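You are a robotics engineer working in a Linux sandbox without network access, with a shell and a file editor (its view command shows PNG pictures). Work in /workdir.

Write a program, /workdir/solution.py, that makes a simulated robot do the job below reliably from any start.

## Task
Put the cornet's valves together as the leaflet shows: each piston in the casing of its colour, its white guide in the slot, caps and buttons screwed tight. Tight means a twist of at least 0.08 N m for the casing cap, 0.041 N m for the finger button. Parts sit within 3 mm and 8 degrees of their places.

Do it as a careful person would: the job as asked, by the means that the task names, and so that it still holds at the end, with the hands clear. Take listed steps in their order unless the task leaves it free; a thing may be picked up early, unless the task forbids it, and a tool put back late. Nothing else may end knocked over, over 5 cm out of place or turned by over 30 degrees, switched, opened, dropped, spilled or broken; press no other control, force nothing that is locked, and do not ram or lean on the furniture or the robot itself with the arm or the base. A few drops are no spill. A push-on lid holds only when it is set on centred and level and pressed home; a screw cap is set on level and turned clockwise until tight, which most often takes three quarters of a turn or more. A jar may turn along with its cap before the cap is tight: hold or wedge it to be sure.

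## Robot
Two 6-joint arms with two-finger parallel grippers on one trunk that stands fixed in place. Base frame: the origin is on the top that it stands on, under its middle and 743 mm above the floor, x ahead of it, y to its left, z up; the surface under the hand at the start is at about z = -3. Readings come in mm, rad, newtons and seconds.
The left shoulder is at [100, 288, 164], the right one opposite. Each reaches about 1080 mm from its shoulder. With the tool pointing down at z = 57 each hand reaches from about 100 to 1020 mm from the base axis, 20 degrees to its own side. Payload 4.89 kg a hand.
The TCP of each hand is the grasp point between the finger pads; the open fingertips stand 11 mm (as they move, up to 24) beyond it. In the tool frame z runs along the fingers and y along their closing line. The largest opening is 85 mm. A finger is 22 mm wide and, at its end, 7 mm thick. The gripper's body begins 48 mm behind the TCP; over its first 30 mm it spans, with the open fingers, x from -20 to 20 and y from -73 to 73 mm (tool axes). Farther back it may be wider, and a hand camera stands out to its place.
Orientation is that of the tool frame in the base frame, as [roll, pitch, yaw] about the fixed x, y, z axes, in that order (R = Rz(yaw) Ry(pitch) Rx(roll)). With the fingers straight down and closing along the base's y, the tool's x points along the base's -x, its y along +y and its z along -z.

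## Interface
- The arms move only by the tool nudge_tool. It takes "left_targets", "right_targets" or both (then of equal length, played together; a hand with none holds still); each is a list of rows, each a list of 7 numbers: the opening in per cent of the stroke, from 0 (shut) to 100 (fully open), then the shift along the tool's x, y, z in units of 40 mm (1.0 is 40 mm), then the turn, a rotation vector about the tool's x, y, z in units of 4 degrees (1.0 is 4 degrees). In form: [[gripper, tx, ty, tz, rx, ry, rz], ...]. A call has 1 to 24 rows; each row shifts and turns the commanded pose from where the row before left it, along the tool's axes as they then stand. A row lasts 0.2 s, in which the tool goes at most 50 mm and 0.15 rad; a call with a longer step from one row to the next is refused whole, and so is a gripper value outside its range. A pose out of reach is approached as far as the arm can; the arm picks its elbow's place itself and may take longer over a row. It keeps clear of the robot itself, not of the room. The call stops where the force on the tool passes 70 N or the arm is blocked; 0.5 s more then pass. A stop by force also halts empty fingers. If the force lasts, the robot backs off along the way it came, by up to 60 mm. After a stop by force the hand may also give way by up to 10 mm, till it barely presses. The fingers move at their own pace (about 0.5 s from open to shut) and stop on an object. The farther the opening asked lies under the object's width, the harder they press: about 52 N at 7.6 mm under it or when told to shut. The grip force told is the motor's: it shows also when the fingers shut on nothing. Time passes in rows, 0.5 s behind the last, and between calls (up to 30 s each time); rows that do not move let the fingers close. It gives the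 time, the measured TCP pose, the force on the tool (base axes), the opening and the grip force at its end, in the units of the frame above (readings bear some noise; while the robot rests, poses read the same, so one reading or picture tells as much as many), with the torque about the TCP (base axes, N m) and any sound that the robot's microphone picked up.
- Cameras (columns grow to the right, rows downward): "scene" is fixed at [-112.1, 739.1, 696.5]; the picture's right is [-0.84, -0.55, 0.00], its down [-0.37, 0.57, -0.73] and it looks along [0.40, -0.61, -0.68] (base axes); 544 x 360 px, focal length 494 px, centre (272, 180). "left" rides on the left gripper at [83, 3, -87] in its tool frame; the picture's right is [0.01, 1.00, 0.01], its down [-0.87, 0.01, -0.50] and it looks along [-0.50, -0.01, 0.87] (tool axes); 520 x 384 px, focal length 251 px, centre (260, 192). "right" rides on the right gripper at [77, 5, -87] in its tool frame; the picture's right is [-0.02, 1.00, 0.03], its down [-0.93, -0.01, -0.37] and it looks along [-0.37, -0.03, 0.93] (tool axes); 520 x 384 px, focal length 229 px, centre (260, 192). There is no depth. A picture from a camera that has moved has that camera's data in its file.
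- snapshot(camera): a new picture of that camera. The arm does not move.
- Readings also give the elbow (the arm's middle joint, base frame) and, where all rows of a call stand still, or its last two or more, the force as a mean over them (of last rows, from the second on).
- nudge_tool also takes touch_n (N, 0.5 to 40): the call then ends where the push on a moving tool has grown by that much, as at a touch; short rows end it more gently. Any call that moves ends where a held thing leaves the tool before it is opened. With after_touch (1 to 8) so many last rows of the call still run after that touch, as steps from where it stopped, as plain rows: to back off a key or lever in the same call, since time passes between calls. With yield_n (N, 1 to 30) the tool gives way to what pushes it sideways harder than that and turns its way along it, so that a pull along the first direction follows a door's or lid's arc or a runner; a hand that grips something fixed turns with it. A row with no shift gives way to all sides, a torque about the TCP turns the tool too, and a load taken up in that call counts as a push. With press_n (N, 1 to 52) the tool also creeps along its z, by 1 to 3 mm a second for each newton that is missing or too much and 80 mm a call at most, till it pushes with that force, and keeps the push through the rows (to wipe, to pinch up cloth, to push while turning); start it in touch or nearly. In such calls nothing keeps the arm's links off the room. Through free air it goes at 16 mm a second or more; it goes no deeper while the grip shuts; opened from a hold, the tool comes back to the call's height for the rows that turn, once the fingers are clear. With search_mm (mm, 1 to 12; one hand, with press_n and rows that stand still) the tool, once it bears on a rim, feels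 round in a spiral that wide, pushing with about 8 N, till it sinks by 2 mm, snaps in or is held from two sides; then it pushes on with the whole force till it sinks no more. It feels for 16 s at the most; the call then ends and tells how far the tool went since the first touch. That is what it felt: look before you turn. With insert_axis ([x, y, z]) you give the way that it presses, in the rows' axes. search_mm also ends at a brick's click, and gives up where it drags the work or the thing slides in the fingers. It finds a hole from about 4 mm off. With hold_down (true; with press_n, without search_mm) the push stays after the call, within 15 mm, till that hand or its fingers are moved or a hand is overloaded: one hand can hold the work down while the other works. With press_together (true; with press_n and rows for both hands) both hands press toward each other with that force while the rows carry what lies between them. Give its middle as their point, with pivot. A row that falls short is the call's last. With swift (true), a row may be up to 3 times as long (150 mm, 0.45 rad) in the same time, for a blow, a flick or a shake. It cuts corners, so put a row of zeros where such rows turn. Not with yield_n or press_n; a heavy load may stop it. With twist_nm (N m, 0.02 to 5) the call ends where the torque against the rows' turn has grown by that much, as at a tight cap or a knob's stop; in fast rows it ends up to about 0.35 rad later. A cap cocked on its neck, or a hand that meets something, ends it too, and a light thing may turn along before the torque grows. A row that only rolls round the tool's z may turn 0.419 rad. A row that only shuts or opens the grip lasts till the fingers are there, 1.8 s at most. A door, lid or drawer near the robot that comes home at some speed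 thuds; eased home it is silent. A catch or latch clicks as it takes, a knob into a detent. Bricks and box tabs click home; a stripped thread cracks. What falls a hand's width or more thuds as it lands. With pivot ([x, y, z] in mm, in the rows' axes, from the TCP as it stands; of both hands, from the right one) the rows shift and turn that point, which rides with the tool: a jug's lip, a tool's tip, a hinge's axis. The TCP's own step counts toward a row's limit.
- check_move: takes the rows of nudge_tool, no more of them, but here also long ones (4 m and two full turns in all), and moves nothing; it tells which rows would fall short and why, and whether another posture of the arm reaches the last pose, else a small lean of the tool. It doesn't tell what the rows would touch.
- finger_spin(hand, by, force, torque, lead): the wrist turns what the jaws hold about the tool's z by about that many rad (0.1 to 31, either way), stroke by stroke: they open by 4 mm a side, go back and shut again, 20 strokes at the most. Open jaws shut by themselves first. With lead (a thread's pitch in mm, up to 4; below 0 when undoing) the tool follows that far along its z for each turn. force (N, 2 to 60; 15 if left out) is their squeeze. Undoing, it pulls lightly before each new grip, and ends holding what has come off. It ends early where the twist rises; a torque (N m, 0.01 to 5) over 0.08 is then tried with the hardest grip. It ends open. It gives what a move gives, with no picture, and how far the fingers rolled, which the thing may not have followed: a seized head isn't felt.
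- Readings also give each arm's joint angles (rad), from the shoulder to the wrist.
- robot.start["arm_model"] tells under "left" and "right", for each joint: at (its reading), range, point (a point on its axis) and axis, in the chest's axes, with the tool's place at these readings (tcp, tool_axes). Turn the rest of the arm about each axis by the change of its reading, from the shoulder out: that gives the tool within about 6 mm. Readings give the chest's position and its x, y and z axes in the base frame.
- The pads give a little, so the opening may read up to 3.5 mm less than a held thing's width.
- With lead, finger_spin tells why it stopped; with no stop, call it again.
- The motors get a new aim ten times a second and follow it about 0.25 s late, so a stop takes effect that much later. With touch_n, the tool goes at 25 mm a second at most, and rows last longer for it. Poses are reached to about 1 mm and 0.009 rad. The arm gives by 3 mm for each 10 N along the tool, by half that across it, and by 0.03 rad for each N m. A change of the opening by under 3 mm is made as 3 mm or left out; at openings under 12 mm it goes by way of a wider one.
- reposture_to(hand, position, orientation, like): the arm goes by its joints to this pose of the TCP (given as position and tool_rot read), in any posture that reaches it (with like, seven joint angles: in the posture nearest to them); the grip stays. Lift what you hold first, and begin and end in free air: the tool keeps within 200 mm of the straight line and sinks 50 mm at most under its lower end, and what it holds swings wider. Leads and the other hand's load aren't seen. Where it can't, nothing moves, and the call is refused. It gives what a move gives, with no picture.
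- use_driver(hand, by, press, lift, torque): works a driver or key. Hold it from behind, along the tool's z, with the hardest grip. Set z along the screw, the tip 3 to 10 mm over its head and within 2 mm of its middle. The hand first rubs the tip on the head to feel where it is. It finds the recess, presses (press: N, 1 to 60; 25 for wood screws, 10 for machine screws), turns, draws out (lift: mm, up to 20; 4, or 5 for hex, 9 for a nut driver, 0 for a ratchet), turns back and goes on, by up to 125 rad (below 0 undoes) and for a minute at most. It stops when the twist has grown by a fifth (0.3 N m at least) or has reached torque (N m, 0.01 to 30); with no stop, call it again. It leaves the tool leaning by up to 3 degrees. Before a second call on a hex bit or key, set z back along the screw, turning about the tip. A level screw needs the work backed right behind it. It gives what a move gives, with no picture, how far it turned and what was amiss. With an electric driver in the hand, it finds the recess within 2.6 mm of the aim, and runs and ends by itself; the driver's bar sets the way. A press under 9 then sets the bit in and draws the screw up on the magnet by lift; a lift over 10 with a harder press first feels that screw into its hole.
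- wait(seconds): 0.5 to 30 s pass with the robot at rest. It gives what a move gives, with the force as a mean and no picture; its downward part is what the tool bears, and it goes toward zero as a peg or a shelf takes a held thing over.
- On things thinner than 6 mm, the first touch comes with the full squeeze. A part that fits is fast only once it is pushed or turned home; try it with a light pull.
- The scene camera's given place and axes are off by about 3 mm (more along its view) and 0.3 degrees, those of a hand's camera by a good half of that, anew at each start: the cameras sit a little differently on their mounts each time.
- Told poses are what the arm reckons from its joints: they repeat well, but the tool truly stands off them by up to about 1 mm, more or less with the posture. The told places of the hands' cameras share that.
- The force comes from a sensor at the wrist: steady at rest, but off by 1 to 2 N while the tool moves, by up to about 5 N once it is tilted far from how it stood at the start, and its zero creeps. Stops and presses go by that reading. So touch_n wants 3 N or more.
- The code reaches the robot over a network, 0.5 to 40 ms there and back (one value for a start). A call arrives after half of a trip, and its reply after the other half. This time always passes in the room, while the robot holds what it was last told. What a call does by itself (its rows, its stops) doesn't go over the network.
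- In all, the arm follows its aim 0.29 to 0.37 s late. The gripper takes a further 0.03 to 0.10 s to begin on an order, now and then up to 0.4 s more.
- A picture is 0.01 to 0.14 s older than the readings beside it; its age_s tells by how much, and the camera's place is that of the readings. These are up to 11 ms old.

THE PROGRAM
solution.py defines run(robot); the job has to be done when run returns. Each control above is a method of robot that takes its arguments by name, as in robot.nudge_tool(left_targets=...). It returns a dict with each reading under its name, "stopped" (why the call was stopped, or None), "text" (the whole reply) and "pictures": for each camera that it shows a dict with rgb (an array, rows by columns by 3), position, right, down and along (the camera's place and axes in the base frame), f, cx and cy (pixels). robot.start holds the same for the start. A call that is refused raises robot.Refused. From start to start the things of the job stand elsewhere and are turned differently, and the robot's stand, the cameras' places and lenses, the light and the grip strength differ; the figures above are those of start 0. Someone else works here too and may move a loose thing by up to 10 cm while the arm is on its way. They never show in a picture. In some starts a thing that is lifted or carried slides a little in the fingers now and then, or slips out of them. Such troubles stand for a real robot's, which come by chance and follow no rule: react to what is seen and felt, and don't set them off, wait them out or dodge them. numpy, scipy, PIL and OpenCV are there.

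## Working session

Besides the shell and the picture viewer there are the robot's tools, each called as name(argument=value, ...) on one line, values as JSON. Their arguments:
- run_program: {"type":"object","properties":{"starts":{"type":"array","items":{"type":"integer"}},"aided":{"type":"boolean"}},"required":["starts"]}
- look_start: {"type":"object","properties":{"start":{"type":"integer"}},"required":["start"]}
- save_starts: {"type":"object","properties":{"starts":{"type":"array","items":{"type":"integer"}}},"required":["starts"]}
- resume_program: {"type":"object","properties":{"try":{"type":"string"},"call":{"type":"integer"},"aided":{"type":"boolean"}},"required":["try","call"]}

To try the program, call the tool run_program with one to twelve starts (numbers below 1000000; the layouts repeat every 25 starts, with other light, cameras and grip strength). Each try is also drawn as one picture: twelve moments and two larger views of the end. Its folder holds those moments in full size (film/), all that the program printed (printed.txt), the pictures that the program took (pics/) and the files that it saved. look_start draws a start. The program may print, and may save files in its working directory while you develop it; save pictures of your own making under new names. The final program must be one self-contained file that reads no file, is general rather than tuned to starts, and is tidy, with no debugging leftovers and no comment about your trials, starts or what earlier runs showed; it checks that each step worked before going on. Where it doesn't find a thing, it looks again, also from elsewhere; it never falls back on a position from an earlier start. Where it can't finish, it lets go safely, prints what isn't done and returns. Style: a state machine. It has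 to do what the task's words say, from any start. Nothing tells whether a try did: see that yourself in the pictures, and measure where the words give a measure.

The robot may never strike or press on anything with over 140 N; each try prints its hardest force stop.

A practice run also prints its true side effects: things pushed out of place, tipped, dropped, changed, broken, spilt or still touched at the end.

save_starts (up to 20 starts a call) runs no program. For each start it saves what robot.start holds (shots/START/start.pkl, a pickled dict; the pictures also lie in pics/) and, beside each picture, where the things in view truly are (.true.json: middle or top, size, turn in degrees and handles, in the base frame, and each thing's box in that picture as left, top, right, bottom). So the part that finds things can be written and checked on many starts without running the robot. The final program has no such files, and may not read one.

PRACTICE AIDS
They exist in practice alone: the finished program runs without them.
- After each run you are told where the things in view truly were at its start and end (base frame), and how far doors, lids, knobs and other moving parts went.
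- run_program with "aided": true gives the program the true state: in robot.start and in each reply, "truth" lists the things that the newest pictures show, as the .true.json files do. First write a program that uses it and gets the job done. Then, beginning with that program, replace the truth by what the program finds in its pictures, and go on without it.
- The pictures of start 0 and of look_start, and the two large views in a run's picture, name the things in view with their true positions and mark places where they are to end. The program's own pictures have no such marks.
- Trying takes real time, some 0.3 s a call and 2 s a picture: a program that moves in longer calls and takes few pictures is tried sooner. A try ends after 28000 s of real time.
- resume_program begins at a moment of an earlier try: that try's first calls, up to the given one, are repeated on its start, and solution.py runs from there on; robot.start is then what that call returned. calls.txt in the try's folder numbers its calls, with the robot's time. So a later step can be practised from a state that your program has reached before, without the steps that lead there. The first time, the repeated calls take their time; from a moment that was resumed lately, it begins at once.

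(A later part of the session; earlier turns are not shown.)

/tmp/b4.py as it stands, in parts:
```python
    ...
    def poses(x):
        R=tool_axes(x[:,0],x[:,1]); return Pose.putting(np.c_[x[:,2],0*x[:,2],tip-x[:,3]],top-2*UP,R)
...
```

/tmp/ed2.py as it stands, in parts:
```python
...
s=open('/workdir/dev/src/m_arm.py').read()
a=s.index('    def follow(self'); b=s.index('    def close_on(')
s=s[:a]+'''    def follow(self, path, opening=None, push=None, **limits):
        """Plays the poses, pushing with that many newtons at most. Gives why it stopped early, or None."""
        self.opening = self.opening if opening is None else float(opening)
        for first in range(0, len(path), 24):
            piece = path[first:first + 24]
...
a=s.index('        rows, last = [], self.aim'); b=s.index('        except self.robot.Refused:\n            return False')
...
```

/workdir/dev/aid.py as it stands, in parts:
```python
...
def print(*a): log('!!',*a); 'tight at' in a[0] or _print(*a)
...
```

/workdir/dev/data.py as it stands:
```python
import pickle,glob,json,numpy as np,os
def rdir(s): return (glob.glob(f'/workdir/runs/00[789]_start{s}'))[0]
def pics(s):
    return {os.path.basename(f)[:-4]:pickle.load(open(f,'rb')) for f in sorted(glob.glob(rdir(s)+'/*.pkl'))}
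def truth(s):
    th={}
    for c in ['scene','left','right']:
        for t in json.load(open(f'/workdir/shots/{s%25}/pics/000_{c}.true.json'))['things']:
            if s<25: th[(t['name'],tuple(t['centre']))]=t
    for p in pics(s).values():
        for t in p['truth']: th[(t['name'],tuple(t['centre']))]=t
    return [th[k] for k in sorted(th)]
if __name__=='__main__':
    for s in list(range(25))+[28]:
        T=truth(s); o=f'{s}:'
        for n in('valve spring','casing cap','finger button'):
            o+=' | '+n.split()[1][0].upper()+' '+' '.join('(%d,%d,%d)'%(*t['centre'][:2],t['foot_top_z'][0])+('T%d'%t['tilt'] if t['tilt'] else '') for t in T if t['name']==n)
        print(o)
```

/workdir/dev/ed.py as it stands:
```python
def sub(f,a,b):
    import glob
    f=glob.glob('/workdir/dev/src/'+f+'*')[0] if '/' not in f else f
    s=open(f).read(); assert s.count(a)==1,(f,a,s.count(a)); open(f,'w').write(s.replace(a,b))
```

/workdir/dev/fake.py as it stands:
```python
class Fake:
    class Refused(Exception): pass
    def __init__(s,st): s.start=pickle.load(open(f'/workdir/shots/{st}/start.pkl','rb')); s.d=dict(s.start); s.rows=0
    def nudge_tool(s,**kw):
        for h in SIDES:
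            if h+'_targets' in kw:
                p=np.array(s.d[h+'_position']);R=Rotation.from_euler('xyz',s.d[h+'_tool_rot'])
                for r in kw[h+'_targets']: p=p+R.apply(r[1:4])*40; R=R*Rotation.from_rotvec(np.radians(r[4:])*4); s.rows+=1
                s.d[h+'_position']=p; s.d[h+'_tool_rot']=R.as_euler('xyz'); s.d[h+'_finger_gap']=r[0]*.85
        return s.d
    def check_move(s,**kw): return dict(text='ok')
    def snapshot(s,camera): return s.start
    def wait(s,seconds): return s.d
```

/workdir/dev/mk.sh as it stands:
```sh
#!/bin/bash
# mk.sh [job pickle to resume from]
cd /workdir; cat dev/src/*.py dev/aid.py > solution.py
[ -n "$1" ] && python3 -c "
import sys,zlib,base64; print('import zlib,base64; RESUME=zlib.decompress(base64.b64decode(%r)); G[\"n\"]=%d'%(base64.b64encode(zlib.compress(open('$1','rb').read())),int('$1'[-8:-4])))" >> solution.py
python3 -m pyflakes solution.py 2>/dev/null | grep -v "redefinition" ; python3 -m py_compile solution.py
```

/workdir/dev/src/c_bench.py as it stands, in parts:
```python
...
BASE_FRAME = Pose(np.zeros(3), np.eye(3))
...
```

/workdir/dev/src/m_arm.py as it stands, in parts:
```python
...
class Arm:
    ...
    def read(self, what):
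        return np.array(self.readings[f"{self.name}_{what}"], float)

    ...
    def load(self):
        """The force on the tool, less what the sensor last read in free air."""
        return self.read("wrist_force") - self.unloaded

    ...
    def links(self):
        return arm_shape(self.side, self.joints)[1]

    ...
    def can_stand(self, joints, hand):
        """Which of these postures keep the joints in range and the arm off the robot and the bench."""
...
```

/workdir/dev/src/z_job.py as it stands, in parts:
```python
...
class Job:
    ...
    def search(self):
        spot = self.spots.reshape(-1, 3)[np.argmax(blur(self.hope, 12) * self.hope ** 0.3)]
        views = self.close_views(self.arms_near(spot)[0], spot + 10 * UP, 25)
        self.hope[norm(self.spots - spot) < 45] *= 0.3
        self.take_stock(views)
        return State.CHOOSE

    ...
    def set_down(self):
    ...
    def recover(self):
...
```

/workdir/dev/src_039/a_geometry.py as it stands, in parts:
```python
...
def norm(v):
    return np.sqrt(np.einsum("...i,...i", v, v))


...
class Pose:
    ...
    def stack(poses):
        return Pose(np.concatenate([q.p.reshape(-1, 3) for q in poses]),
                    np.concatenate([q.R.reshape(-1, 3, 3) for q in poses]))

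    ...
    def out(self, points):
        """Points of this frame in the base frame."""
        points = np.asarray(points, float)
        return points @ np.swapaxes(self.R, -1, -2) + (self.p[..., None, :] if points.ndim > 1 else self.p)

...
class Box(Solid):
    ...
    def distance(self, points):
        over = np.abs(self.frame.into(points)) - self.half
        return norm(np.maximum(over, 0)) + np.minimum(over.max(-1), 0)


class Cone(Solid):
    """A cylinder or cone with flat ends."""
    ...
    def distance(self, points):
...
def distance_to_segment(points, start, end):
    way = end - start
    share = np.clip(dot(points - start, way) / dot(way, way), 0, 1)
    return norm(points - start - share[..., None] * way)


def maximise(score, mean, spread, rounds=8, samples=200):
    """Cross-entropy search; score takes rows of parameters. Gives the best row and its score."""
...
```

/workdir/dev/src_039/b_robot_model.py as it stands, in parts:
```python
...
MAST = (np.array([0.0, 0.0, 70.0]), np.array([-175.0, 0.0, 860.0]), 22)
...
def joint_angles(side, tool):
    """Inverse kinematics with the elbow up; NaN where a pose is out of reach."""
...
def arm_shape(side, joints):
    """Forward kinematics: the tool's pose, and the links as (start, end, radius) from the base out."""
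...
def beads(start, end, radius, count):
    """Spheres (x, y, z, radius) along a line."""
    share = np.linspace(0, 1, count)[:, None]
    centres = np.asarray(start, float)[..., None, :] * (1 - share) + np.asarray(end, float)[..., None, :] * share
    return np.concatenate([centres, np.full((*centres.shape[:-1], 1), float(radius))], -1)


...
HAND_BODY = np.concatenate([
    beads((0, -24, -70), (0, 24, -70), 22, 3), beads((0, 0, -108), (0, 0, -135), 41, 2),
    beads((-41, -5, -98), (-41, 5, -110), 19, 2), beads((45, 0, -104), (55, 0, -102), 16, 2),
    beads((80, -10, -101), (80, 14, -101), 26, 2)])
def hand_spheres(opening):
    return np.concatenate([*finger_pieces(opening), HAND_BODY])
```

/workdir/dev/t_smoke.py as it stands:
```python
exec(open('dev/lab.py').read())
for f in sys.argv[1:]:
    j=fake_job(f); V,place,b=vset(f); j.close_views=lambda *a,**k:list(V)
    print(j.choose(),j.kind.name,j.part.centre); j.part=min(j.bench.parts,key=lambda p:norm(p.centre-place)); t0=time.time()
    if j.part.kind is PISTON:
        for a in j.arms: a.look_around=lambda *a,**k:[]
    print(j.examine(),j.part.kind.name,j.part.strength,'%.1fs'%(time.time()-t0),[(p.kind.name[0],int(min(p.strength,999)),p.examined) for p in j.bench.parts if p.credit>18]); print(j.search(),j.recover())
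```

```bash
cd /workdir && dev/mk.sh; cat > dev/t_self.py <<'E'
exec(open('dev/lab.py').read()); import re
D=sum([pickle.load(open(f,'rb')) for f in glob.glob('runs/040_*/self.pkl')],[])
S=[]
for side,oj,Q,t in D:
    m=re.search(r'fall short: row (\d+).*?\(row \d+: ([^;]*);(?: short by ([\d.]+) mm and ([\d.]+))?',t)
    if m: S.append((side,oj,Q,int(m[1])-1,m[2]))
    else: S.append((side,oj,Q,len(Q),None))
print(collections.Counter(s[4] for s in S)); print(np.bincount([s[3] for s in S]))
hand=hand_spheres(85); nb=len(HAND_BODY)
def pairs(side,oj,Q):
    tool,L=arm_shape(side,Q); O=arm_shape(-side,oj)[1]
    G={'fing':(tool.out(hand[:-nb,:3]),hand[:-nb,3]),'palm':(tool.out(HAND_BODY[:-2,:3]),HAND_BODY[:-2,3]),'cam':(tool.out(HAND_BODY[-2:,:3]),HAND_BODY[-2:,3])}
    for i in range(2,8): b=beads(*L[i],9); G['L%d'%i]=(b[...,:3],b[...,3])
    T={'mast':MAST}; T.update({'own%d'%i:L[i] for i in range(5)}); T.update({'oth%d'%i:O[i] for i in range(8)})
    return {(g,n):(distance_to_segment(c,a[...,None,:],b[...,None,:])-r-rr).min(-1) for g,(c,r) in G.items() for n,(a,b,rr) in T.items() if not(n[:3]=='own' and g[0]=='L' and int(g[1])-int(n[3])<3+(n[3]=='4'))}
bad=collections.defaultdict(list); good=collections.defaultdict(list)
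for side,oj,Q,k,why in S:
    P=pairs(side,oj,Q)
    for n,v in P.items():
        if k: good[n].append(v[:k].min())
    if why and 'meet' in why:
        c={n:v[k] for n,v in P.items() if ('other' in why)==(n[1][:3]=='oth') or n[1]=='oth0'}; n=min(c,key=c.get); bad[n+(why[-8:],)].append(c[n])
for n,v in sorted(bad.items(),key=lambda x:x[0][::-1]):
    if len(v)>3: print(n,len(v),'bad pct',np.percentile(v,[5,50,90,100]).round(),'good min',np.sort(good[n[:2]])[[0,3,10]].round())
E
OMP_NUM_THREADS=1 python3 dev/t_self.py
```

```text
Counter({"the arm would meet the robot's body": 912, None: 468, 'the arm would meet the other arm': 375, 'joint 6 at its end (1 is at the shoulder)': 5})
[  0   0   0   0   1   0   1   3   0   0   0   5   4   6  22  56 123 180 232 218 184 150 107 468]
('L3', 'mast', "t's body") 30 bad pct [ 6. 22. 30. 32.] good min [-3.  5. 10.]
('L5', 'mast', "t's body") 10 bad pct [-11.  -6.   9.  15.] good min [-8. -5. -3.]
('L6', 'mast', "t's body") 63 bad pct [-11.  -4.   0.  17.] good min [-8. -6. -5.]
('L7', 'mast', "t's body") 7 bad pct [-11.  -7.  -1.   1.] good min [-7. -3.  5.]
('cam', 'mast', "t's body") 25 bad pct [-23. -10.  10.  29.] good min [-24. -20. -12.]
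('fing', 'mast', "t's body") 111 bad pct [-8.  6. 26. 38.] good min [-2. -2. -1.]
('palm', 'mast', "t's body") 6 bad pct [-6.  9. 22. 26.] good min [-2.  7. 14.]
('cam', 'oth0', "t's body") 23 bad pct [-10.  18.  30.  35.] good min [-12.  -8.  -6.]
('fing', 'oth0', "t's body") 97 bad pct [10. 27. 36. 39.] good min [-1.  0.  2.]
('palm', 'oth0', "t's body") 7 bad pct [13. 24. 31. 31.] good min [ 2.  8. 12.]
('L5', 'own0', "t's body") 72 bad pct [18. 22. 25. 27.] good min [20. 22. 23.]
('cam', 'own0', "t's body") 4 bad pct [12. 20. 25. 27.] good min [15. 16. 25.]
('fing', 'own0', "t's body") 25 bad pct [15. 19. 36. 39.] good min [15. 19. 21.]
('cam', 'own1', "t's body") 47 bad pct [-1. 10. 22. 27.] good min [2. 5. 9.]
('fing', 'own1', "t's body") 79 bad pct [14. 21. 28. 32.] good min [11. 17. 19.]
('L6', 'own2', "t's body") 123 bad pct [14. 20. 23. 27.] good min [17. 18. 19.]
('cam', 'own2', "t's body") 71 bad pct [12. 16. 20. 29.] good min [ 8. 13. 16.]
('fing', 'own2', "t's body") 97 bad pct [23. 28. 33. 36.] good min [24. 26. 27.]
('cam', 'own4', "t's body") 5 bad pct [12. 21. 25. 26.] good min [15. 20. 24.]
('L7', 'oth0', 'ther arm') 9 bad pct [-7. -1. 14. 14.] good min [-0.  5. 17.]
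('cam', 'oth0', 'ther arm') 76 bad pct [-15.  -2.   6.  14.] good min [-12.  -8.  -6.]
('fing', 'oth0', 'ther arm') 253 bad pct [-3.  7. 15. 27.] good min [-1.  0.  2.]
('palm', 'oth0', 'ther arm') 23 bad pct [-3.  6. 11. 14.] good min [ 2.  8. 12.]
('fing', 'oth1', 'ther arm') 6 bad pct [16. 19. 25. 29.] good min [18. 22. 28.]
```

```bash
cd /workdir && cat >> dev/t_self.py <<'E'
print('---')
def pts(side,Q):
    tool,L=arm_shape(side,Q); w=np.concatenate([beads(*l,4) for l in L[5:8]],-2)
    return np.concatenate([tool.out(hand[:,:3]),w[...,:3]],-2),np.r_[hand[:,3],w[0,:,3]]
B=[];Gd=[]
for side,oj,Q,k,why in S:
    if not k: continue
    c,r=pts(side,Q); Gd.append(c[k-1])
    if why and 'body' in why:
        P=pairs(side,oj,Q)
        if min(v[k] for n,v in P.items() if n[1] in('own1','own2','own4'))>36 and P['L5','own0'][k]>30: B.append(c[k])
B=np.array(B);Gd=np.array(Gd); fold=lambda c:np.stack([c[...,0],np.abs(c[...,1]),c[...,2]],-1); B=fold(B);Gd=fold(Gd)
nearbase=B[:,:,1].mean(1)>230; print(len(B),nearbase.sum())
def fit(B,Gd,mk,x0,sp):
    def sc(rows): 
        o=[]
        for x in rows:
            s=mk(x); o.append(-np.maximum((s.distance(B)-r).min(-1)-20,0).clip(0,10).sum()-np.maximum(20-(s.distance(Gd)-r).min(-1),0).sum())
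        return np.array(o)
    x,s=maximise(sc,x0,sp,14,60); print(x.round(),s,np.percentile((mk(x).distance(B)-r).min(-1),[5,50,80,90,100]).round(),np.sort((mk(x).distance(Gd)-r).min(-1))[[0,3,10]].round())
G1=Gd[(norm(Gd-[60,420,0]).min(1)<190)]
fit(B[nearbase],G1,lambda x:Cone((60,420,-50),(60,420,x[0]),x[1]),[15,90],[10,15])
fit(B[nearbase],G1,lambda x:Box(BASE_FRAME,(-100,420-x[2],-50),(60+x[1],420+x[2],x[0])),[15,90,90],[10,15,15])
G2=Gd[(norm((Gd-[-40,0,0])[...,:2]).min(1)<190)]
fit(B[~nearbase],G2,lambda x:Cone((x[0],0,-50),(x[0],0,x[1]),x[2]),[0,100,54],[10,30,15])
E
OMP_NUM_THREADS=1 python3 dev/t_self.py | sed -n '/---/,$p'
```

```text
---
387 169
[62. 78.] -762.0431224286053 [  8.  20.  40. 112. 215.] [-1.  7. 14.]
[62. 57. 65.] -805.2603961753031 [ 10.  21.  48. 119. 215.] [10. 12. 16.]
[-1. 82. 16.] -1490.0001977909315 [ 12.  32.  79. 118. 229.] [-0. 10. 15.]
```

```bash
cd /workdir && sed -i '/^nearbase=/,$d' dev/t_self.py && cat >> dev/t_self.py <<'E'
def fit(B,Gd,mk,x0,sp):
    def sc(rows): 
        o=[]
        for x in rows:
            s=mk(x); o.append(-np.maximum((s.distance(B)-r).min(-1)-15,0).clip(0,10).sum()-np.maximum(15-(s.distance(Gd)-r).min(-1),0).sum())
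        return np.array(o)
    x,s=maximise(sc,x0,sp,14,60); print(len(B),len(Gd),x.round(),s,np.percentile((mk(x).distance(B)-r).min(-1),[5,50,80,90,100]).round(),np.sort((mk(x).distance(Gd)-r).min(-1))[[0,3,10]].round())
col=Cone((60,420,-6),(60,420,184),62); near=lambda X,d:X[(col.distance(X)-r).min(1)<d]
fit(near(B,45),near(Gd,70),lambda x:Cone((60,420,-50),(60,420,x[0]),x[1]),[50,80],[20,15])
fit(near(B,45),near(Gd,70),lambda x:Box(BASE_FRAME,(-100,420-x[2],-50),(60+x[1],420+x[2],x[0])),[50,80,80],[20,15,15])
far=[(side,oj,Q,k) for side,oj,Q,k,why in S if why and 'body' in why]
C=collections.Counter()
for side,oj,Q,k in far:
    P=pairs(side,oj,Q); n=min(P,key=lambda n:P[n][k])
    if P[n][k]>30: C[n]+=1
print(C)
E
OMP_NUM_THREADS=1 python3 dev/t_self.py | sed -n '/---/,$p'
```

```text
---
148 1095 [65. 83.] -529.5377922807019 [  2.  14.  18.  30. 147.] [-6.  2.  9.]
148 1095 [65. 61. 70.] -599.0336256301118 [  5.  15.  29.  39. 148.] [ 5.  7. 11.]
Counter({('fing', 'oth0'): 37, ('fing', 'own2'): 36, ('fing', 'mast'): 7, ('fing', 'own1'): 7, ('fing', 'own0'): 5, ('cam', 'oth0'): 3, ('palm', 'own2'): 3, ('palm', 'own1'): 3, ('L3', 'mast'): 2, ('palm', 'oth0'): 2})
```

```bash
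cd /workdir && cat > dev/t.py <<'E'
from ed import sub
sub('b_','(wrist - 20 * z, wrist + 70 * z, 42)]','(wrist - 20 * z, wrist + 70 * z, 42), (wrist + 130 * z + 30 * x, wrist + 200 * z, 85)]')
sub('m_','for link in links[5:]]','for link in links[5:8]]')
sub('m_','poses = poses[self.can_stand(joint_angles(self.side, poses), hand)]\n        sights','poses = poses[self.can_stand(joint_angles(self.side, poses), hand + (0, 0, 0, 8))]\n        sights')
E
cd dev && python3 t.py && cd .. && grep -n "arm_shape\|links()" dev/src/[d-z]*.py | cut -c1-170 | grep "\[1\]\|links()" ; time OMP_NUM_THREADS=1 python3 dev/t_route.py '039_*' 2>&1 | tail -30
```

```text
dev/src/m_arm.py:58:        return arm_shape(self.side, self.joints)[1]
dev/src/m_arm.py:63:        arms = [Cone(a - r * unit(b - a), b + r * unit(b - a), r + 8) for arm in (self, self.other) for a, b, r in arm.links()[:3]]
dev/src/m_arm.py:149:        shoulder = beads(*arm_shape(self.side, np.outer(swings, np.eye(6)[0]))[1][1], 4)[..., :3]
dev/src/m_arm.py:159:            groups, links = self.body(joints[fine], hand), arm_shape(self.side, joints[fine])[1]
dev/src/m_arm.py:160:            *post, thickness = self.other.links()[0]
dev/src/m_arm.py:206:        usable[usable] = self.passes(nodes[usable], hand, self.other.links())
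dev/src/m_arm.py:217:            return self.can_stand(joints, hand).all() and self.passes(joints, hand, self.other.links()).all()
dev/src/m_arm.py:277:            if not suits(arm_shape(self.side, joints)[1]) or not self.can_stand(joints[None], self.hand(self.opening))[0]:
dev/src/m_arm.py:289:        if self.other.aim.p[2] < 500 or not self.passes(joints, hand, self.other.links()).all():
dev/src/m_arm.py:314:        for start, end, thickness in arm_shape(self.side, joint_angles(self.side, poses))[1][:3]:
039_start25 1213 button T0 r 22/22 | |SD 95/26 10s 
039_start36 697 button T0 l 1/23 2/27 | |SD 106/38 7s 
039_start36 795 button T0 l 1/20 43/34 | |SD 134/61 9s 
039_start36 904 button T0 l 1/25 2/27 | |SD 106/38 7s 
039_start38 785 cap T0 r 9/19 | |SD 10/6 8s 
039_start44 586 cap T0 l 1/14 5/32 | |SD 19/23 5s 
039_start47 794 cap T0 l 1/23 21/41 | |SD 69/53 6s 
039_start48 954 button T90 r 17/26 1/19 | |SD 2/25 10s 
039_start49 235 spring T90 r 2/6 | |SD 87/33 12s 
039_start49 329 spring T90 r 2/6 | |SD 95/36 12s 
039_start49 422 spring T90 r 54/36 | |SD 85/31 13s 
039_start49 892 cap T25 l 29/34 23/26 | |SD 37/41 12s 
039_start49 1381 button T0 r 12/28 | |SD 1/7 23s 
039_start53 456 piston T0 r 1/37 | 1/2 58/20 9s 
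039_start53 1061 cap T0 l 1/26 22/29 | |SD 100/72 7s 
039_start53 1355 button T180 r 1/19 | |SD 17/13 5s 
039_start53 1385 button T90 r 7/36 | |SD 1/66 6s 
039_start71 1021 button T90 l 3/21 | |SD 3/22 6s 
039_start71 988 button T90 l 29/80 | |SD 127/40 11s 
142 cases
real	2m25.604s
user	4m42.977s
sys	0m1.561s
```

```bash
cd /workdir && cat > dev/t.py <<'E'
from ed import sub
sub('m_','for _ in range(250):','for _ in range(400):')
sub('z_','''        with contextlib.suppress(Setback):
            self.recover()
            if self.arm.held:
                self.set_down()
''','''        for _ in range(3):
            with contextlib.suppress(Setback):
                self.recover()
                if self.arm.held:
                    self.set_down()
''')
E
cd dev && python3 t.py && cd .. && dev/mk.sh && OMP_NUM_THREADS=1 python3 dev/t_smoke.py runs/039_start53/views0909.pkl runs/039_start25/views0416.pkl 2>&1 | tail; ls runs/039_start25/views0[4-7]*
```

```text
State.SEARCH piston [ 503.4  -295.43   46.  ]
State.CHOOSE cap 0 21.2s [('c', 69, False), ('c', 60, False), ('p', 59, False), ('c', 49, False), ('b', 43, False), ('b', 31, False)]
State.CHOOSE State.CHOOSE
Traceback (most recent call last):
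  File "/workdir/dev/t_smoke.py", line 3, in <module>
    j=fake_job(f); V,place,b=vset(f); j.close_views=lambda *a,**k:list(V)
  File "<string>", line 80, in fake_job
FileNotFoundError: [Errno 2] No such file or directory: 'runs/039_start25/views0416.pkl'
runs/039_start25/views0418.pkl
runs/039_start25/views0463.pkl
runs/039_start25/views0512.pkl
runs/039_start25/views0576.pkl
runs/039_start25/views0599.pkl
runs/039_start25/views0651.pkl
runs/039_start25/views0690.pkl
runs/039_start25/views0708.pkl
runs/039_start25/views0755.pkl
```

run_program(starts=[25,53,38,47,56,59,60,87,26], aided=true)

```text
start 25: the program ran to its end; ended at 3497 s after 1921 calls; force stops 0; side effects: none; picture: runs/041_start25/film.png
truly, at the start (base frame, mm): valve spring middle [365.0, 354.0, 25.0], turned 161.0 degrees; red piston middle [271.0, 401.0, 61.0], turned -62.0 degrees; valve spring middle [381.0, 183.0, 17.0], turned -52.0 degrees; green piston middle [330.0, 396.0, 61.0], turned -147.0 degrees; valve spring middle [288.0, 321.0, 25.0], turned -89.0 degrees; blue piston middle [212.0, 408.0, 61.0], turned -77.0 degrees; casing cap middle [299.0, 187.0, 3.0], turned 28.0 degrees; finger button middle [345.0, -57.0, 5.0], turned 66.0 degrees; casing cap middle [345.0, 101.0, 3.0], turned -167.0 degrees; finger button middle [90.0, -99.0, 5.0], turned 62.0 degrees; casing cap middle [91.0, 96.0, 3.0], turned -67.0 degrees; finger button middle [168.0, -165.0, 13.0], turned 169.0 degrees; leaflet middle [510.0, 26.0, 130.0], turned -101.0 degrees
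truly, at the end (base frame, mm): red piston middle [197.0, 128.0, 119.0], turned -97.0 degrees; green piston middle [330.0, 396.0, 61.0], turned -147.0 degrees; blue piston middle [191.0, 70.0, 119.0], turned -95.0 degrees; casing cap middle [299.0, 187.0, 3.0], turned 28.0 degrees; finger button middle [345.0, -57.0, 5.0], turned 66.0 degrees; casing cap middle [345.0, 101.0, 3.0], turned -167.0 degrees; finger button middle [90.0, -99.0, 5.0], turned 62.0 degrees; casing cap middle [91.0, 96.0, 3.0], turned -67.0 degrees; finger button middle [168.0, -165.0, 13.0], turned 169.0 degrees
Setback: the left arm was stopped on its way: the arm fell short.
Setback: no hand gets at the piston.
Setback: the piston has slid in the fingers.
Setback: the piston is not where it was seen.
Not done: the red valve's cap, the red valve's button, the blue valve's cap, the blue valve's button, the green valve's piston, the green valve's cap, the green valve's button.

start 53: the program ran to its end; ended at 1726 s after 1110 calls; force stops 0; side effects: none; picture: runs/041_start53/film.png
truly, at the start (base frame, mm): valve spring middle [69.0, 182.0, 15.0], turned -41.0 degrees; red piston middle [259.0, 393.0, 59.0], turned -60.0 degrees; valve spring middle [295.0, 99.0, 15.0], turned 136.0 degrees; green piston middle [200.0, 399.0, 59.0], turned -145.0 degrees; blue piston middle [318.0, 389.0, 59.0], turned -75.0 degrees; casing cap middle [164.0, -335.0, 2.0], turned -86.0 degrees; finger button middle [69.0, -146.0, 4.0], turned -90.0 degrees; casing cap middle [196.0, -193.0, 10.0], turned -98.0 degrees; casing cap middle [60.0, -246.0, 2.0], turned 66.0 degrees; leaflet middle [437.0, -8.0, 129.0], turned -91.0 degrees
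truly, at the end (base frame, mm): red piston middle [195.0, 117.0, 116.0], turned -90.0 degrees; green piston middle [200.0, 399.0, 59.0], turned -145.0 degrees; blue piston middle [191.0, 60.0, 116.0], turned -96.0 degrees; casing cap middle [164.0, -335.0, 2.0], turned -86.0 degrees; finger button middle [69.0, -146.0, 4.0], turned -90.0 degrees; casing cap middle [196.0, -193.0, 10.0], turned -98.0 degrees; finger button middle [342.0, -263.0, 4.0], turned 17.0 degrees; casing cap middle [60.0, -246.0, 2.0], turned 66.0 degrees; finger button middle [271.0, -3.0, 5.0], turned 88.0 degrees
Setback: the piston's guide was not seen.
Setback: the right arm was stopped on its way: stopped in row 12 (right hand): the held thing left the tool; the commanded pose is now the measured one.
Setback: the piston's guide was not seen.
Setback: the piston's guide was not seen.
Setback: the piston's guide was not seen.
Setback: the piston's guide was not seen.
Setback: the piston's guide was not seen.
Setback: the piston's guide was not seen.
Setback: the piston's guide was not seen.
Setback: the piston's guide was not seen.
Setback: the piston's guide was not seen.
Setback: the piston's guide was not seen.
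Setback: the piston's guide was not seen.
Setback: the piston's guide was not seen.
Setback: the piston's guide was not seen.
Not done: the red valve's cap, the red valve's button, the blue valve's cap, the blue valve's button, the green valve's piston, the green valve's cap, the green valve's button.

start 38: the program ran to its end; ended at 2134 s after 1052 calls; force stops 0; side effects: none; picture: runs/041_start38/film.png
truly, at the start (base frame, mm): valve spring middle [115.0, 66.0, 11.0], turned -85.0 degrees; red piston middle [358.0, 342.0, 51.0], turned -58.0 degrees; valve spring middle [258.0, 474.0, 11.0], turned 143.0 degrees; green piston middle [302.0, 346.0, 51.0], turned -143.0 degrees; casing cap middle [198.0, -266.0, 6.0], turned 70.0 degrees; casing cap middle [386.0, -180.0, -2.0], turned -9.0 degrees; finger button middle [163.0, -40.0, 0.0], turned -14.0 degrees; leaflet middle [560.0, 144.0, 125.0], turned -88.0 degrees
truly, at the end (base frame, mm): red piston middle [248.0, 67.0, 106.0], turned -98.0 degrees; casing cap middle [247.0, 40.0, 126.0], turned -32.0 degrees; finger button middle [246.0, 13.0, 154.0], turned -46.0 degrees; casing cap middle [246.0, 13.0, 126.0], turned 70.0 degrees; finger button middle [247.0, 40.0, 154.0], turned 1.0 degrees; casing cap middle [249.0, 67.0, 126.0], turned 63.0 degrees; finger button middle [249.0, 66.0, 155.0], turned -64.0 degrees
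The valves are put together.

start 47: the program ran to its end; ended at 2012 s after 1017 calls; force stops 0; side effects: none; picture: runs/041_start47/film.png
truly, at the start (base frame, mm): valve spring middle [272.0, 140.0, 16.0], turned -49.0 degrees; red piston middle [248.0, 275.0, 58.0], turned -58.0 degrees; valve spring middle [324.0, 365.0, 16.0], turned -133.0 degrees; green piston middle [304.0, 273.0, 58.0], turned -143.0 degrees; valve spring middle [330.0, 96.0, 16.0], turned 119.0 degrees; blue piston middle [192.0, 278.0, 58.0], turned -73.0 degrees; casing cap middle [319.0, -267.0, 8.0], turned -168.0 degrees; casing cap middle [304.0, 10.0, 3.0], turned 54.0 degrees; leaflet middle [479.0, 23.0, 131.0], turned -100.0 degrees
truly, at the end (base frame, mm): red piston middle [193.0, -4.0, 112.0], turned -98.0 degrees; green piston middle [192.0, -31.0, 112.0], turned -97.0 degrees; blue piston middle [191.0, -58.0, 112.0], turned -98.0 degrees; casing cap middle [194.0, -3.0, 133.0], turned -9.0 degrees; finger button middle [192.0, -58.0, 162.0], turned 131.0 degrees; casing cap middle [192.0, -58.0, 133.0], turned 114.0 degrees; finger button middle [194.0, -4.0, 162.0], turned -101.0 degrees; casing cap middle [193.0, -31.0, 133.0], turned -85.0 degrees; finger button middle [193.0, -31.0, 162.0], turned -20.0 degrees
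Setback: the cap is not where it was seen.
The valves are put together.

start 56: the program ran to its end; ended at 2184 s after 1097 calls; force stops 0; side effects: none; picture: runs/041_start56/film.png
truly, at the start (base frame, mm): valve spring middle [331.0, 147.0, 8.0], turned -114.0 degrees; red piston middle [235.0, 356.0, 47.0], turned -60.0 degrees; valve spring middle [372.0, 429.0, 8.0], turned -121.0 degrees; green piston middle [340.0, 348.0, 47.0], turned -145.0 degrees; valve spring middle [392.0, 35.0, 8.0], turned 61.0 degrees; blue piston middle [288.0, 352.0, 47.0], turned -75.0 degrees; casing cap middle [374.0, -93.0, -5.0], turned 56.0 degrees; finger button middle [331.0, -90.0, -3.0], turned -142.0 degrees; casing cap middle [305.0, -37.0, -5.0], turned -29.0 degrees; finger button middle [99.0, -113.0, -3.0], turned -108.0 degrees; leaflet middle [547.0, -19.0, 123.0], turned -103.0 degrees
truly, at the end (base frame, mm): casing cap middle [218.0, 24.0, 118.0], turned 23.0 degrees; finger button middle [218.0, 24.0, 145.0], turned -27.0 degrees; casing cap middle [220.0, 50.0, 118.0], turned -112.0 degrees; finger button middle [220.0, 50.0, 145.0], turned 142.0 degrees; casing cap middle [223.0, 76.0, 118.0], turned -65.0 degrees; finger button middle [223.0, 75.0, 145.0], turned 169.0 degrees
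The valves are put together.

start 59: the program ran to its end; ended at 2112 s after 1108 calls; force stops 0; side effects: none; picture: runs/041_start59/film.png
truly, at the start (base frame, mm): valve spring middle [346.0, 114.0, 11.0], turned -169.0 degrees; red piston middle [311.0, 362.0, 50.0], turned -55.0 degrees; valve spring middle [370.0, 443.0, 11.0], turned -166.0 degrees; green piston middle [257.0, 363.0, 50.0], turned -140.0 degrees; blue piston middle [204.0, 362.0, 50.0], turned -70.0 degrees; casing cap middle [81.0, -63.0, -2.0], turned 122.0 degrees; leaflet middle [487.0, 133.0, 126.0], turned -89.0 degrees
truly, at the end (base frame, mm): blue piston middle [219.0, 29.0, 103.0], turned -95.0 degrees; casing cap middle [220.0, 55.0, 123.0], turned -117.0 degrees; finger button middle [220.0, 55.0, 150.0], turned 137.0 degrees; casing cap middle [220.0, 29.0, 123.0], turned 34.0 degrees; finger button middle [219.0, 81.0, 150.0], turned -132.0 degrees; casing cap middle [220.0, 81.0, 123.0], turned 17.0 degrees; finger button middle [220.0, 29.0, 150.0], turned -79.0 degrees
Setback: the piston has slid in the fingers.
Setback: the right arm was stopped: the arm fell short.
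Setback: the right arm was stopped on its way: the arm fell short.
The valves are put together.

start 60: the program ran to its end; ended at 2059 s after 1063 calls; force stops 0; side effects: none; picture: runs/041_start60/film.png
truly, at the start (base frame, mm): valve spring middle [112.0, 44.0, 11.0], turned -94.0 degrees; red piston middle [310.0, 292.0, 54.0], turned -52.0 degrees; green piston middle [251.0, 290.0, 54.0], turned -137.0 degrees; valve spring middle [123.0, 165.0, 11.0], turned 141.0 degrees; blue piston middle [193.0, 286.0, 54.0], turned -67.0 degrees; casing cap middle [271.0, -310.0, 5.0], turned -47.0 degrees; finger button middle [307.0, -392.0, -1.0], turned -55.0 degrees; casing cap middle [530.0, -334.0, -3.0], turned -144.0 degrees; finger button middle [318.0, -35.0, -1.0], turned 27.0 degrees; leaflet middle [516.0, 18.0, 124.0], turned -93.0 degrees
truly, at the end (base frame, mm): casing cap middle [228.0, -22.0, 133.0], turned -136.0 degrees; finger button middle [226.0, 7.0, 163.0], turned -164.0 degrees; casing cap middle [227.0, 7.0, 133.0], turned -159.0 degrees; finger button middle [228.0, -22.0, 163.0], turned 41.0 degrees; casing cap middle [230.0, -50.0, 133.0], turned -143.0 degrees; finger button middle [230.0, -50.0, 163.0], turned -170.0 degrees
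Setback: the piston's guide was not seen.
The valves are put together.

start 87: the program ran to its end; ended at 2157 s after 1081 calls; force stops 0; side effects: none; picture: runs/041_start87/film.png
truly, at the start (base frame, mm): valve spring middle [384.0, 113.0, 11.0], turned -9.0 degrees; red piston middle [183.0, 286.0, 53.0], turned -51.0 degrees; valve spring middle [343.0, 142.0, 11.0], turned -39.0 degrees; green piston middle [239.0, 291.0, 53.0], turned -136.0 degrees; valve spring middle [364.0, -104.0, 11.0], turned 155.0 degrees; blue piston middle [296.0, 294.0, 53.0], turned -66.0 degrees; casing cap middle [379.0, -194.0, -2.0], turned 12.0 degrees; finger button middle [307.0, -325.0, 8.0], turned -154.0 degrees; casing cap middle [112.0, -133.0, -2.0], turned 133.0 degrees; finger button middle [161.0, -221.0, 1.0], turned 167.0 degrees; finger button middle [319.0, -420.0, 0.0], turned -43.0 degrees; leaflet middle [551.0, -24.0, 126.0], turned -76.0 degrees
truly, at the end (base frame, mm): casing cap middle [219.0, 8.0, 130.0], turned -42.0 degrees; finger button middle [222.0, -48.0, 159.0], turned -150.0 degrees; casing cap middle [222.0, -48.0, 130.0], turned 110.0 degrees; finger button middle [220.0, -20.0, 159.0], turned -51.0 degrees; casing cap middle [220.0, -20.0, 130.0], turned 67.0 degrees; finger button middle [218.0, 7.0, 159.0], turned -151.0 degrees
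The valves are put together.

start 26: the program ran to its end; ended at 1926 s after 978 calls; force stops 0; side effects: none; picture: runs/041_start26/film.png
truly, at the start (base frame, mm): valve spring middle [171.0, 16.0, 13.0], turned -179.0 degrees; red piston middle [319.0, 298.0, 57.0], turned -59.0 degrees; valve spring middle [347.0, -32.0, 13.0], turned -81.0 degrees; green piston middle [260.0, 303.0, 57.0], turned -144.0 degrees; valve spring middle [141.0, -39.0, 13.0], turned -102.0 degrees; blue piston middle [379.0, 293.0, 57.0], turned -74.0 degrees; casing cap middle [195.0, -252.0, 7.0], turned -129.0 degrees; casing cap middle [269.0, -392.0, -1.0], turned 178.0 degrees; casing cap middle [150.0, -127.0, -1.0], turned 86.0 degrees; finger button middle [421.0, -281.0, 2.0], turned 77.0 degrees; leaflet middle [542.0, 27.0, 127.0], turned -99.0 degrees
truly, at the end (base frame, mm): casing cap middle [255.0, -7.0, 138.0], turned 121.0 degrees; finger button middle [255.0, -8.0, 168.0], turned 44.0 degrees; casing cap middle [253.0, -36.0, 138.0], turned 85.0 degrees; finger button middle [252.0, -36.0, 168.0], turned 155.0 degrees; casing cap middle [257.0, 21.0, 138.0], turned 95.0 degrees; finger button middle [257.0, 21.0, 168.0], turned 84.0 degrees
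Setback: the piston has slid in the fingers.
The valves are put together.
```

```bash
cd /workdir; cut -c1-150 runs/041_start25/log.txt | grep -v "DISAGREE\|slide\|press\|sinks" | awk '$1>300 && $1<900' | head -90; echo; cut -c1-150 runs/041_start53/log.txt | grep  "CHOOSE piston\|  views" | tail -12
```

```text
306   views left 4 [214.1 423.1  76.9] | true blue piston [ -3.1 -14.1 -15.9] T0 Y-77.0
313   piston piston[211.  409.3  60.6] T0 s16 blue g-153 | true blue piston [-0.  -0.3  0.4] T0 Y-77.0
313 PICK right t556 cpu72 mem376
319   close True 4.80 4.98 57.6 [ 0.5 -0.2  2.2]
320 CARRY right t574 cpu72 mem376
320 SET_DOWN right t574 cpu76 mem376
324   hand piston[-0.7 -0.  45.5] T179 s16 blue g123 -> [0. 0. 0.] 0.00 miss [-0.3  0.2 -0.2] | true blue piston [ 0.5 -1.   0.3] T0 Y-74.0
328 CHOOSE piston red piston[273.3 416.5  60.7] T0 s999
328 EXAMINE right t623 cpu142 mem476
345   views right 4 [273.3 416.5  76.9] | true red piston [ -2.3 -15.5 -15.9] T0 Y-62.0
345 CHOOSE piston red piston[231.4 302.8  16.4] T80 s12
345 SEARCH right t646 cpu161 mem476
364   views left 4 [ 86.  418.    6.8] | true blue piston [ 22.  -94.    0.2] T90 Y-104.0
364 CHOOSE piston red piston[332.4 409.8  60.7] T0 s999
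364 EXAMINE right t688 cpu180 mem476
383   views right 4 [332.4 409.8  76.9] | true green piston [ -2.4 -13.8 -15.9] T0 Y-147.0
383 CHOOSE piston red piston[231.4 302.8  16.4] T80 s12
383 SEARCH right t734 cpu199 mem476
397   views right 3 [ -40.  -503.     6.8] | true finger button [208.  338.    6.2] T0 Y169.0
397 CHOOSE piston red piston[231.4 302.8  16.4] T80 s12
397 SEARCH right t774 cpu205 mem476
415   views right 4 [  56.  -416.     6.8] | true finger button [112.  251.    6.2] T0 Y169.0
415 CHOOSE piston red piston[231.4 302.8  16.4] T80 s12
415 EXAMINE left t807 cpu221 mem476
434   views left 4 [215.7 306.3  19.2] | true blue piston [-107.7   17.7  -12.2] T90 Y-104.0
434 CHOOSE piston red piston[ -25.7 -512.1    6.1] T90 s11
434 SEARCH left t849 cpu237 mem476
452   views right 4 [ 659.  -137.     6.8] | true finger button [-314.    80.    -1.8] T0 Y66.0
452 CHOOSE piston red piston[ -25.7 -512.1    6.1] T90 s11
452 EXAMINE right t890 cpu253 mem476
469   views right 4 [ -42.  -512.7    5.9] | true finger button [210.  347.7   7.1] T0 Y169.0
485   views left 4 [ -42.  -512.7    5.9] | true finger button [210.  347.7   7.1] T0 Y169.0
485 AID ERROR read_piston KeyError('gv')
485 PICK right t939 cpu261 mem476
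485 !! Setback: no hand gets at the piston.
485 RECOVER right t939 cpu266 mem476
485 CHOOSE piston red piston[110.7 324.1   5.7] T89 s20
485 EXAMINE left t939 cpu267 mem476
505   views left 4 [126.6 320.2   5.9] | true blue piston [-18.6   3.8   1.1] T90 Y-104.0
505 AID ERROR read_piston KeyError('gv')
505 PICK left t986 cpu274 mem476
511   close True 4.80 5.00 57.6 [-0.2  0.2  1. ]
512 CARRY left t1024 cpu287 mem476
512 SET_DOWN left t1024 cpu287 mem476
517   hand piston[14.   0.  53.4] T144 s27 -> [-19.1   0.    6.3] 32.49 miss [-0.4  0.1 -0.1] | true blue piston [-0.7 -0.1 -1.8] T32 Y17.0
517 !! Setback: the piston has slid in the fingers.
517 RECOVER left t1032 cpu288 mem476
518 CARRY left t1033 cpu288 mem476
518 SET_DOWN left t1033 cpu288 mem476
523   hand piston[-5.1  0.  59.7] T177 s27 -> [0. 0. 0.] 0.00 miss [ 0.2 -0.4 -0.1] | true blue piston [-0.4 -0.4 -1.7] T1 Y105.0
526 CHOOSE piston red piston[320.   20.   47.9] T0 s27
526 EXAMINE left t1053 cpu289 mem476
544   views left 4 [320.   20.   64.2] | true blue piston [  0.   -1.  -16.2] T0 Y105.0
549   piston piston[319.8  19.4  47.7] T0 s36 blue g10 | true blue piston [ 0.2 -0.4  0.3] T0 Y105.0
549 PICK left t1100 cpu295 mem476
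556   close True 4.80 5.00 57.7 [ 0.8 -0.5  3.1]
557 CARRY left t1122 cpu295 mem476
561   hand piston[ 0.1 -0.  45.4] T179 s36 blue g125 -> [0. 0. 0.] 0.00 miss [ 0.3  0.3 -0.2] | true blue piston [-0.9 -0.3  0.7] T0 Y-95.0
561 INSERT left t1128 cpu295 mem476
569 RELEASE left t1150 cpu295 mem476
571 CHECK left t1153 cpu295 mem476
575    proud -1.08 True [-0.1  0.4  1.8] 0.00
576 CHOOSE piston red piston[210.4 409.6  60.5] T0 s16 blue g-153
576 SEARCH left t1162 cpu295 mem476
591   views left 3 [ 32.  442.    6.8] | true red piston [238.  -40.   54.2] T0 Y-62.0
591 CHOOSE piston red piston[210.4 409.6  60.5] T0 s16 blue g-153
591 SEARCH left t1185 cpu300 mem476
610   views right 4 [  74.  -458.     6.8] | true finger button [ 94.  293.    6.2] T0 Y169.0
610 CHOOSE piston red piston[210.4 409.6  60.5] T0 s16 blue g-153
610 EXAMINE right t1216 cpu307 mem476
630   views right 4 [210.5 409.6  76.7] | true red piston [ 59.5  -7.6 -15.7] T0 Y-62.0
630 CHOOSE piston red piston[209.9 296.9   5.4] T89 s19
630 EXAMINE left t1260 cpu324 mem476
649   views left 4 [193.6 297.8   5.6] | true red piston [ 76.4 104.2  55.4] T0 Y-62.0
672   views right 4 [193.6 297.8   5.6] | true red piston [ 76.4 104.2  55.4] T0 Y-62.0
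672 AID ERROR read_piston KeyError('gv')
672 PICK left t1347 cpu339 mem476
682 !! Setback: the piston is not where it was seen.
682 RECOVER left t1390 cpu349 mem476
683 CHOOSE piston red piston[154.5 494.5   7. ] T90 s14
683 EXAMINE left t1394 cpu349 mem476
697   views left 3 [154.6 510.8   6.8] | true red piston [ 115.4 -108.8   54.2] T0 Y-62.0
716   views right 4 [154.6 510.8   6.8] | true red piston [ 115.4 -108.8   54.2] T0 Y-62.0
716 CHOOSE piston red piston[-45.6 336.2   9.1] T101 s11
716 SEARCH left t1433 cpu382 mem476
735   views left 4 [122.  391.    6.8] | true red piston [148.   11.   54.2] T0 Y-62.0
735 CHOOSE piston red piston[-45.6 336.2   9.1] T101 s11
735 SEARCH left t1489 cpu399 mem476
751   views left 4 [ 59.  382.    6.8] | true red piston [211.   20.   54.2] T0 Y-62.0
751 CHOOSE piston red piston[-24.3 324.8   8.4] T101 s12

855 CHOOSE piston green piston[200.  398.6  58.8] T0 s36
871   views right 4 [200.  398.6  74.7] | true green piston [  0.    0.4 -15.7] T0 Y-145.0
891   views left 4 [200.  398.6  74.7] | true green piston [  0.    0.4 -15.7] T0 Y-145.0
918 CHOOSE piston green piston[200.2 398.2  59. ] T0 s24
936   views right 4 [200.2 398.2  74.9] | true green piston [ -0.2   0.8 -15.9] T0 Y-145.0
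960 CHOOSE piston green piston[199.9 398.6  58.9] T0 s37
977   views right 4 [199.9 398.6  74.8] | true green piston [  0.1   0.4 -15.8] T0 Y-145.0
1001 CHOOSE piston green piston[200.2 398.6  58.7] T0 s34
1018   views right 4 [200.2 398.6  74.6] | true green piston [ -0.2   0.4 -15.6] T0 Y-145.0
1042 CHOOSE piston green piston[200.1 398.6  59.2] T0 s20
1058   views right 4 [200.1 398.6  75.2] | true green piston [ -0.1   0.4 -16.2] T0 Y-145.0
1079   views left 4 [200.1 398.6  75.2] | true green piston [ -0.1   0.4 -16.2] T0 Y-145.0
```

```bash
cd /workdir && sed -n '/^def find_boards/,$p' dev/src/e_fixtures.py; grep -n "^def " dev/src/e_fixtures.py dev/src/d_views.py; grep "^32[0-9] " runs/041_start25/raw.txt | cut -c1-200; grep "^3[12][0-9] DIS" runs/041_start25/log.txt | cut -c1-200; head -20 runs/041_start25/log.txt | cut -c1-200
```

```text
def find_boards(views, bench):
    """Puts the cornet, the piston rack and the tray on the bench. Tells whether they were found."""
    maps = [wood_map(view, bench) for view in views]
    spots = grid(*(np.arange(low, high, 3) for low, high in zip(*BENCH_AREA)), bench.level + 8)
    wood = mean_over(views, maps, spots)
    for limit in (0.77, 0.7, 0.83, 0.62, 0.88):
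        boards = [(length, middle + bench.level * UP, lie) for length, middle, lie in wooden_rectangles(spots, wood > limit)]
        if len(boards) > 2 and boards[0][0] > 310 and boards[1][0] < 240:
            break
    else:
        return False
    (length, middle, lie), *others = boards[:3]
    size = length / (2 * CORNET_BOARD[1][1])
    block = grid(np.arange(-75, 76, 10), (-12, 12), RACK_BLOCK[1][2] - 3)
    racks = [(Fixture(middle - turn(UP, lie + yaw) @ (np.mean(RACK_BOARD, 0) * [size, size, 0]), wrap(lie + yaw), size), i)
             for i, (_, middle, lie) in enumerate(others) for yaw in (0, 180)]
    bench.rack, i = max(racks, key=lambda rack: mean_over(views, maps, rack[0].at(block)).mean() + 3 * norm(
        np.std([tint_of(views, rack[0].at((x, 0, RACK_FLOOR + 55)), 4) for x in RACK_PLACES], 0)))
    bench.cornet = max((Fixture(middle, wrap(lie + yaw), size) for yaw in (-90, 90)),
                       key=lambda cornet: cornet.frame.into(bench.rack.origin)[1])     # the rack is at the mouthpiece's end
    bench.tray = Fixture(others[1 - i][1], bench.cornet.yaw + wrap(2 * (others[1 - i][2] - bench.cornet.yaw)) / 2)
    for band in (8, 3, 1.5):
        maps = [wood_map(view, bench) for view in views]
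        bench.cornet = fit_board(views, maps, bench.cornet, CORNET_BOARD, band, True)
        bench.level = bench.cornet.origin[2]
        for name, corners, size in (("rack", RACK_BOARD, bench.size), ("tray", TRAY_BOARD, 1.0)):
            board = getattr(bench, name)
            board = Fixture(np.r_[board.origin[:2], bench.level], board.yaw, size)
            setattr(bench, name, fit_board(views, maps, board, corners, band, False))
    return True


def fit_board(views, maps, board, corners, band, any_size):
    """Moves a board till its outline parts wood from table in all views."""
    edge, outward = border(*corners, 14)

    def score(rows):
        frames, inner, outer = Pose(rows[:, :3], turn(UP, rows[:, 3])), 0, 0
        ways = outward @ np.swapaxes(frames.R, 1, 2)
        for view, wood in zip(views, maps):
            far_side = dot(board.frame.into(view.camera.p) - edge * board.size, outward) < 0
            outline = frames.out((edge + np.outer(far_side, UP) * corners[1][2]) * rows[:, 4, None, None])
            inner, outer = inner + view.sample(wood, outline - band * ways), outer + view.sample(wood, outline + band * ways)
        return ((inner[..., 0] + 0.5) / (inner[..., 1] + 1) - (outer[..., 0] + 0.5) / (outer[..., 1] + 1)).mean(1)

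    spread = band * np.array([0.7, 0.7, 0.5 * any_size, 0.25, 0.003 * any_size])
    best = maximise(score, [*board.origin, board.yaw, board.size], spread, 6, 120)[0]
    return Fixture(best[:3], best[3], best[4])


def fit_rims(views, cornet):
    """The cornet as placed by the bright rims of its casings, and how well they match, up to 1."""
    ways, middles = heading(np.arange(-160, 161, 10)), grid(0, CASING_PLACES).reshape(-1, 1, 3)

    def score(rows):
        frames, total = Pose(rows[:, :3], turn(UP, rows[:, 3])), 0
        rings = [frames.out((middles + radius * ways).reshape(-1, 3) * rows[:, 4, None, None])
                 for radius in (BORE - width, (BORE + NECK) / 2, NECK + width)]
        for view, shade in zip(views, shades):
            inside, rim, outside = (view.sample(shade, ring) for ring in rings)
            total += (np.tanh(2 * (rim - inside)) + np.tanh(2 * (rim - outside))).mean(1) / 2
        return total / len(views) - 0.02 * (rows[:, 3] - cornet.yaw) ** 2

    best = np.r_[cornet.at(RIM_HEIGHT * UP), cornet.yaw, cornet.size]
    for width, share in ((1.5, 1), (0.6, 0.25)):
        shades = [blur(view.shade, 0.8 * width) for view in views]
        best, match = maximise(score, best, share * np.array([2, 2, 3, 0.5, 0.015]), 10)
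    return Fixture(best[:3] - RIM_HEIGHT * best[4] * UP, best[3], best[4]), match


def tint_of(views, middle, radius, axis=UP):
    """The tint of a band round this axis."""
    ways = heading(np.arange(0, 360, 10))[:, :2] @ np.array(across(axis))
    tints = [np.zeros((1, 2))]
    for view in views:
        sight = view.camera.p - middle
        points = middle + radius * ways[ways @ unit(sight - dot(sight, axis) * axis) > 0.7] + np.outer((-3, 0, 3), axis)[:, None]
        tints.append(view.sample(view.tint, points)[view.sample(view.clear_of(), points) > 0.99])
    return np.median(np.concatenate(tints), 0)


def name_colours(tints):
    """The colours, all different, that suit these tints best."""
    return max(itertools.permutations(HUES, len(tints)), key=lambda names: sum(heading(HUES[name])[:2] @ unit(tint) for name, tint in zip(names, tints)))
dev/src/e_fixtures.py:5:def feature_points(views):
dev/src/e_fixtures.py:26:def find_leaflet(views, level):
dev/src/e_fixtures.py:61:def match_print(views, leaflet):
dev/src/e_fixtures.py:90:def peak_offset(c):
dev/src/e_fixtures.py:97:def pad_offset(views):
dev/src/e_fixtures.py:108:def calibrate_camera(views, leaflet):
dev/src/e_fixtures.py:143:def wood_map(view, bench):
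dev/src/e_fixtures.py:155:def mean_over(views, maps, points, doubt=0.3):
dev/src/e_fixtures.py:161:def wooden_rectangles(spots, wood):
dev/src/e_fixtures.py:174:def find_boards(views, bench):
dev/src/e_fixtures.py:206:def fit_board(views, maps, board, corners, band, any_size):
dev/src/e_fixtures.py:224:def fit_rims(views, cornet):
dev/src/e_fixtures.py:244:def tint_of(views, middle, radius, axis=UP):
dev/src/e_fixtures.py:255:def name_colours(tints):
dev/src/d_views.py:78:def read_pixels(image, pixels):
dev/src/d_views.py:85:def edge_tensor(channels, sigma):
dev/src/d_views.py:92:def disc(radius):
dev/src/d_views.py:97:def blur(image, sigma):
dev/src/d_views.py:101:def grid(xs, ys, z=0.0):
dev/src/d_views.py:106:def border(low, high, step):
320 {'right_targets': 16} [211.2, 408.9, 196.2] [3.14, -0.007, -0.522] [0.7, 0.1, -0.3] [0.0, 0.08, 0.01] 4.8 None
322 {'right_targets': 1} [210.5, 409.7, 197.2] [3.137, 0.006, -0.522] [0.6, -0.1, 0.2] [0.02, 0.1, 0.0] 4.8 None
325 {'right_targets': 24, 'touch_n': 3.4} [210.9, 409.3, 149.6] [3.137, 0.006, -0.522] [0.6, 0.0, 0.1] [0.01, 0.09, 0.0] 4.8 None
326 {'right_targets': 22, 'touch_n': 3.1} [211.4, 409.2, 106.2] [-3.138, 0.002, -0.53] [0.9, -0.1, 2.7] [0.0, 0.09, 0.0] 4.8 None
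327 {'right_targets': 3} [211.3, 409.2, 104.9] [-3.138, 0.002, -0.522] [0.7, -0.1, 0.3] [0.02, 0.11, 0.01] 13.1 None
328 {'right_targets': 16} [211.3, 409.7, 197.9] [3.134, -0.003, -0.522] [0.6, -0.1, 0.0] [0.02, 0.09, -0.01] 13.1 None
0 SURVEY right t0 cpu0 mem105
84 SIGHT_VALVES right t92 cpu7 mem253
106   rims [194.8  99.  142.1] -6.62 1.089 0.58
132   rims [194.3  98.6 142. ] -6.65 1.087 0.48
132 [(27.0, 'red'), (-27.0, 'blue'), (0.0, 'green')] level -3.21 
   cap[299.9 187.9   3. ] T0 s67; cap[91.6 96.   2.4] T4 s64; cap[346.  101.4   2.3] T0 s60; spring[381.2 183.5  17.1] T0 s47; button[ 88.7 -98.5   4.2] T2 s46; button[345.9 -56.6   5.9] T3 s44; sprin
132 CHOOSE spring red spring[381.2 183.5  17.1] T0 s47
132 EXAMINE left t178 cpu35 mem376
150   views left 4 [381.2 183.5  17.1] | true valve spring [-0.2 -0.5 -0.1] T0 Y-52.0
150   rec spring[381.2 183.5  16.2] T0 s51 | true valve spring [-0.2 -0.5  0.8] T0 Y-52.0
150 PICK left t233 cpu42 mem376
155   close True 16.10 16.10 36.1 [ 0.6 -0.2  0.5]
156 CARRY left t251 cpu42 mem376
158 INSERT left t254 cpu42 mem376
161   sinks True to -18.40 at -20.1 [0. 0.] 0.00 [-0.5 -0.6  0.6]
161 RELEASE left t263 cpu42 mem376
162 heard: thud
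163   close False 12.00 16.10 0.1 [ 0.5 -0.3  0.9]
164 CHECK left t268 cpu42 mem376
164 CHOOSE spring blue spring[288.  321.7  25.6] T2 s38
```

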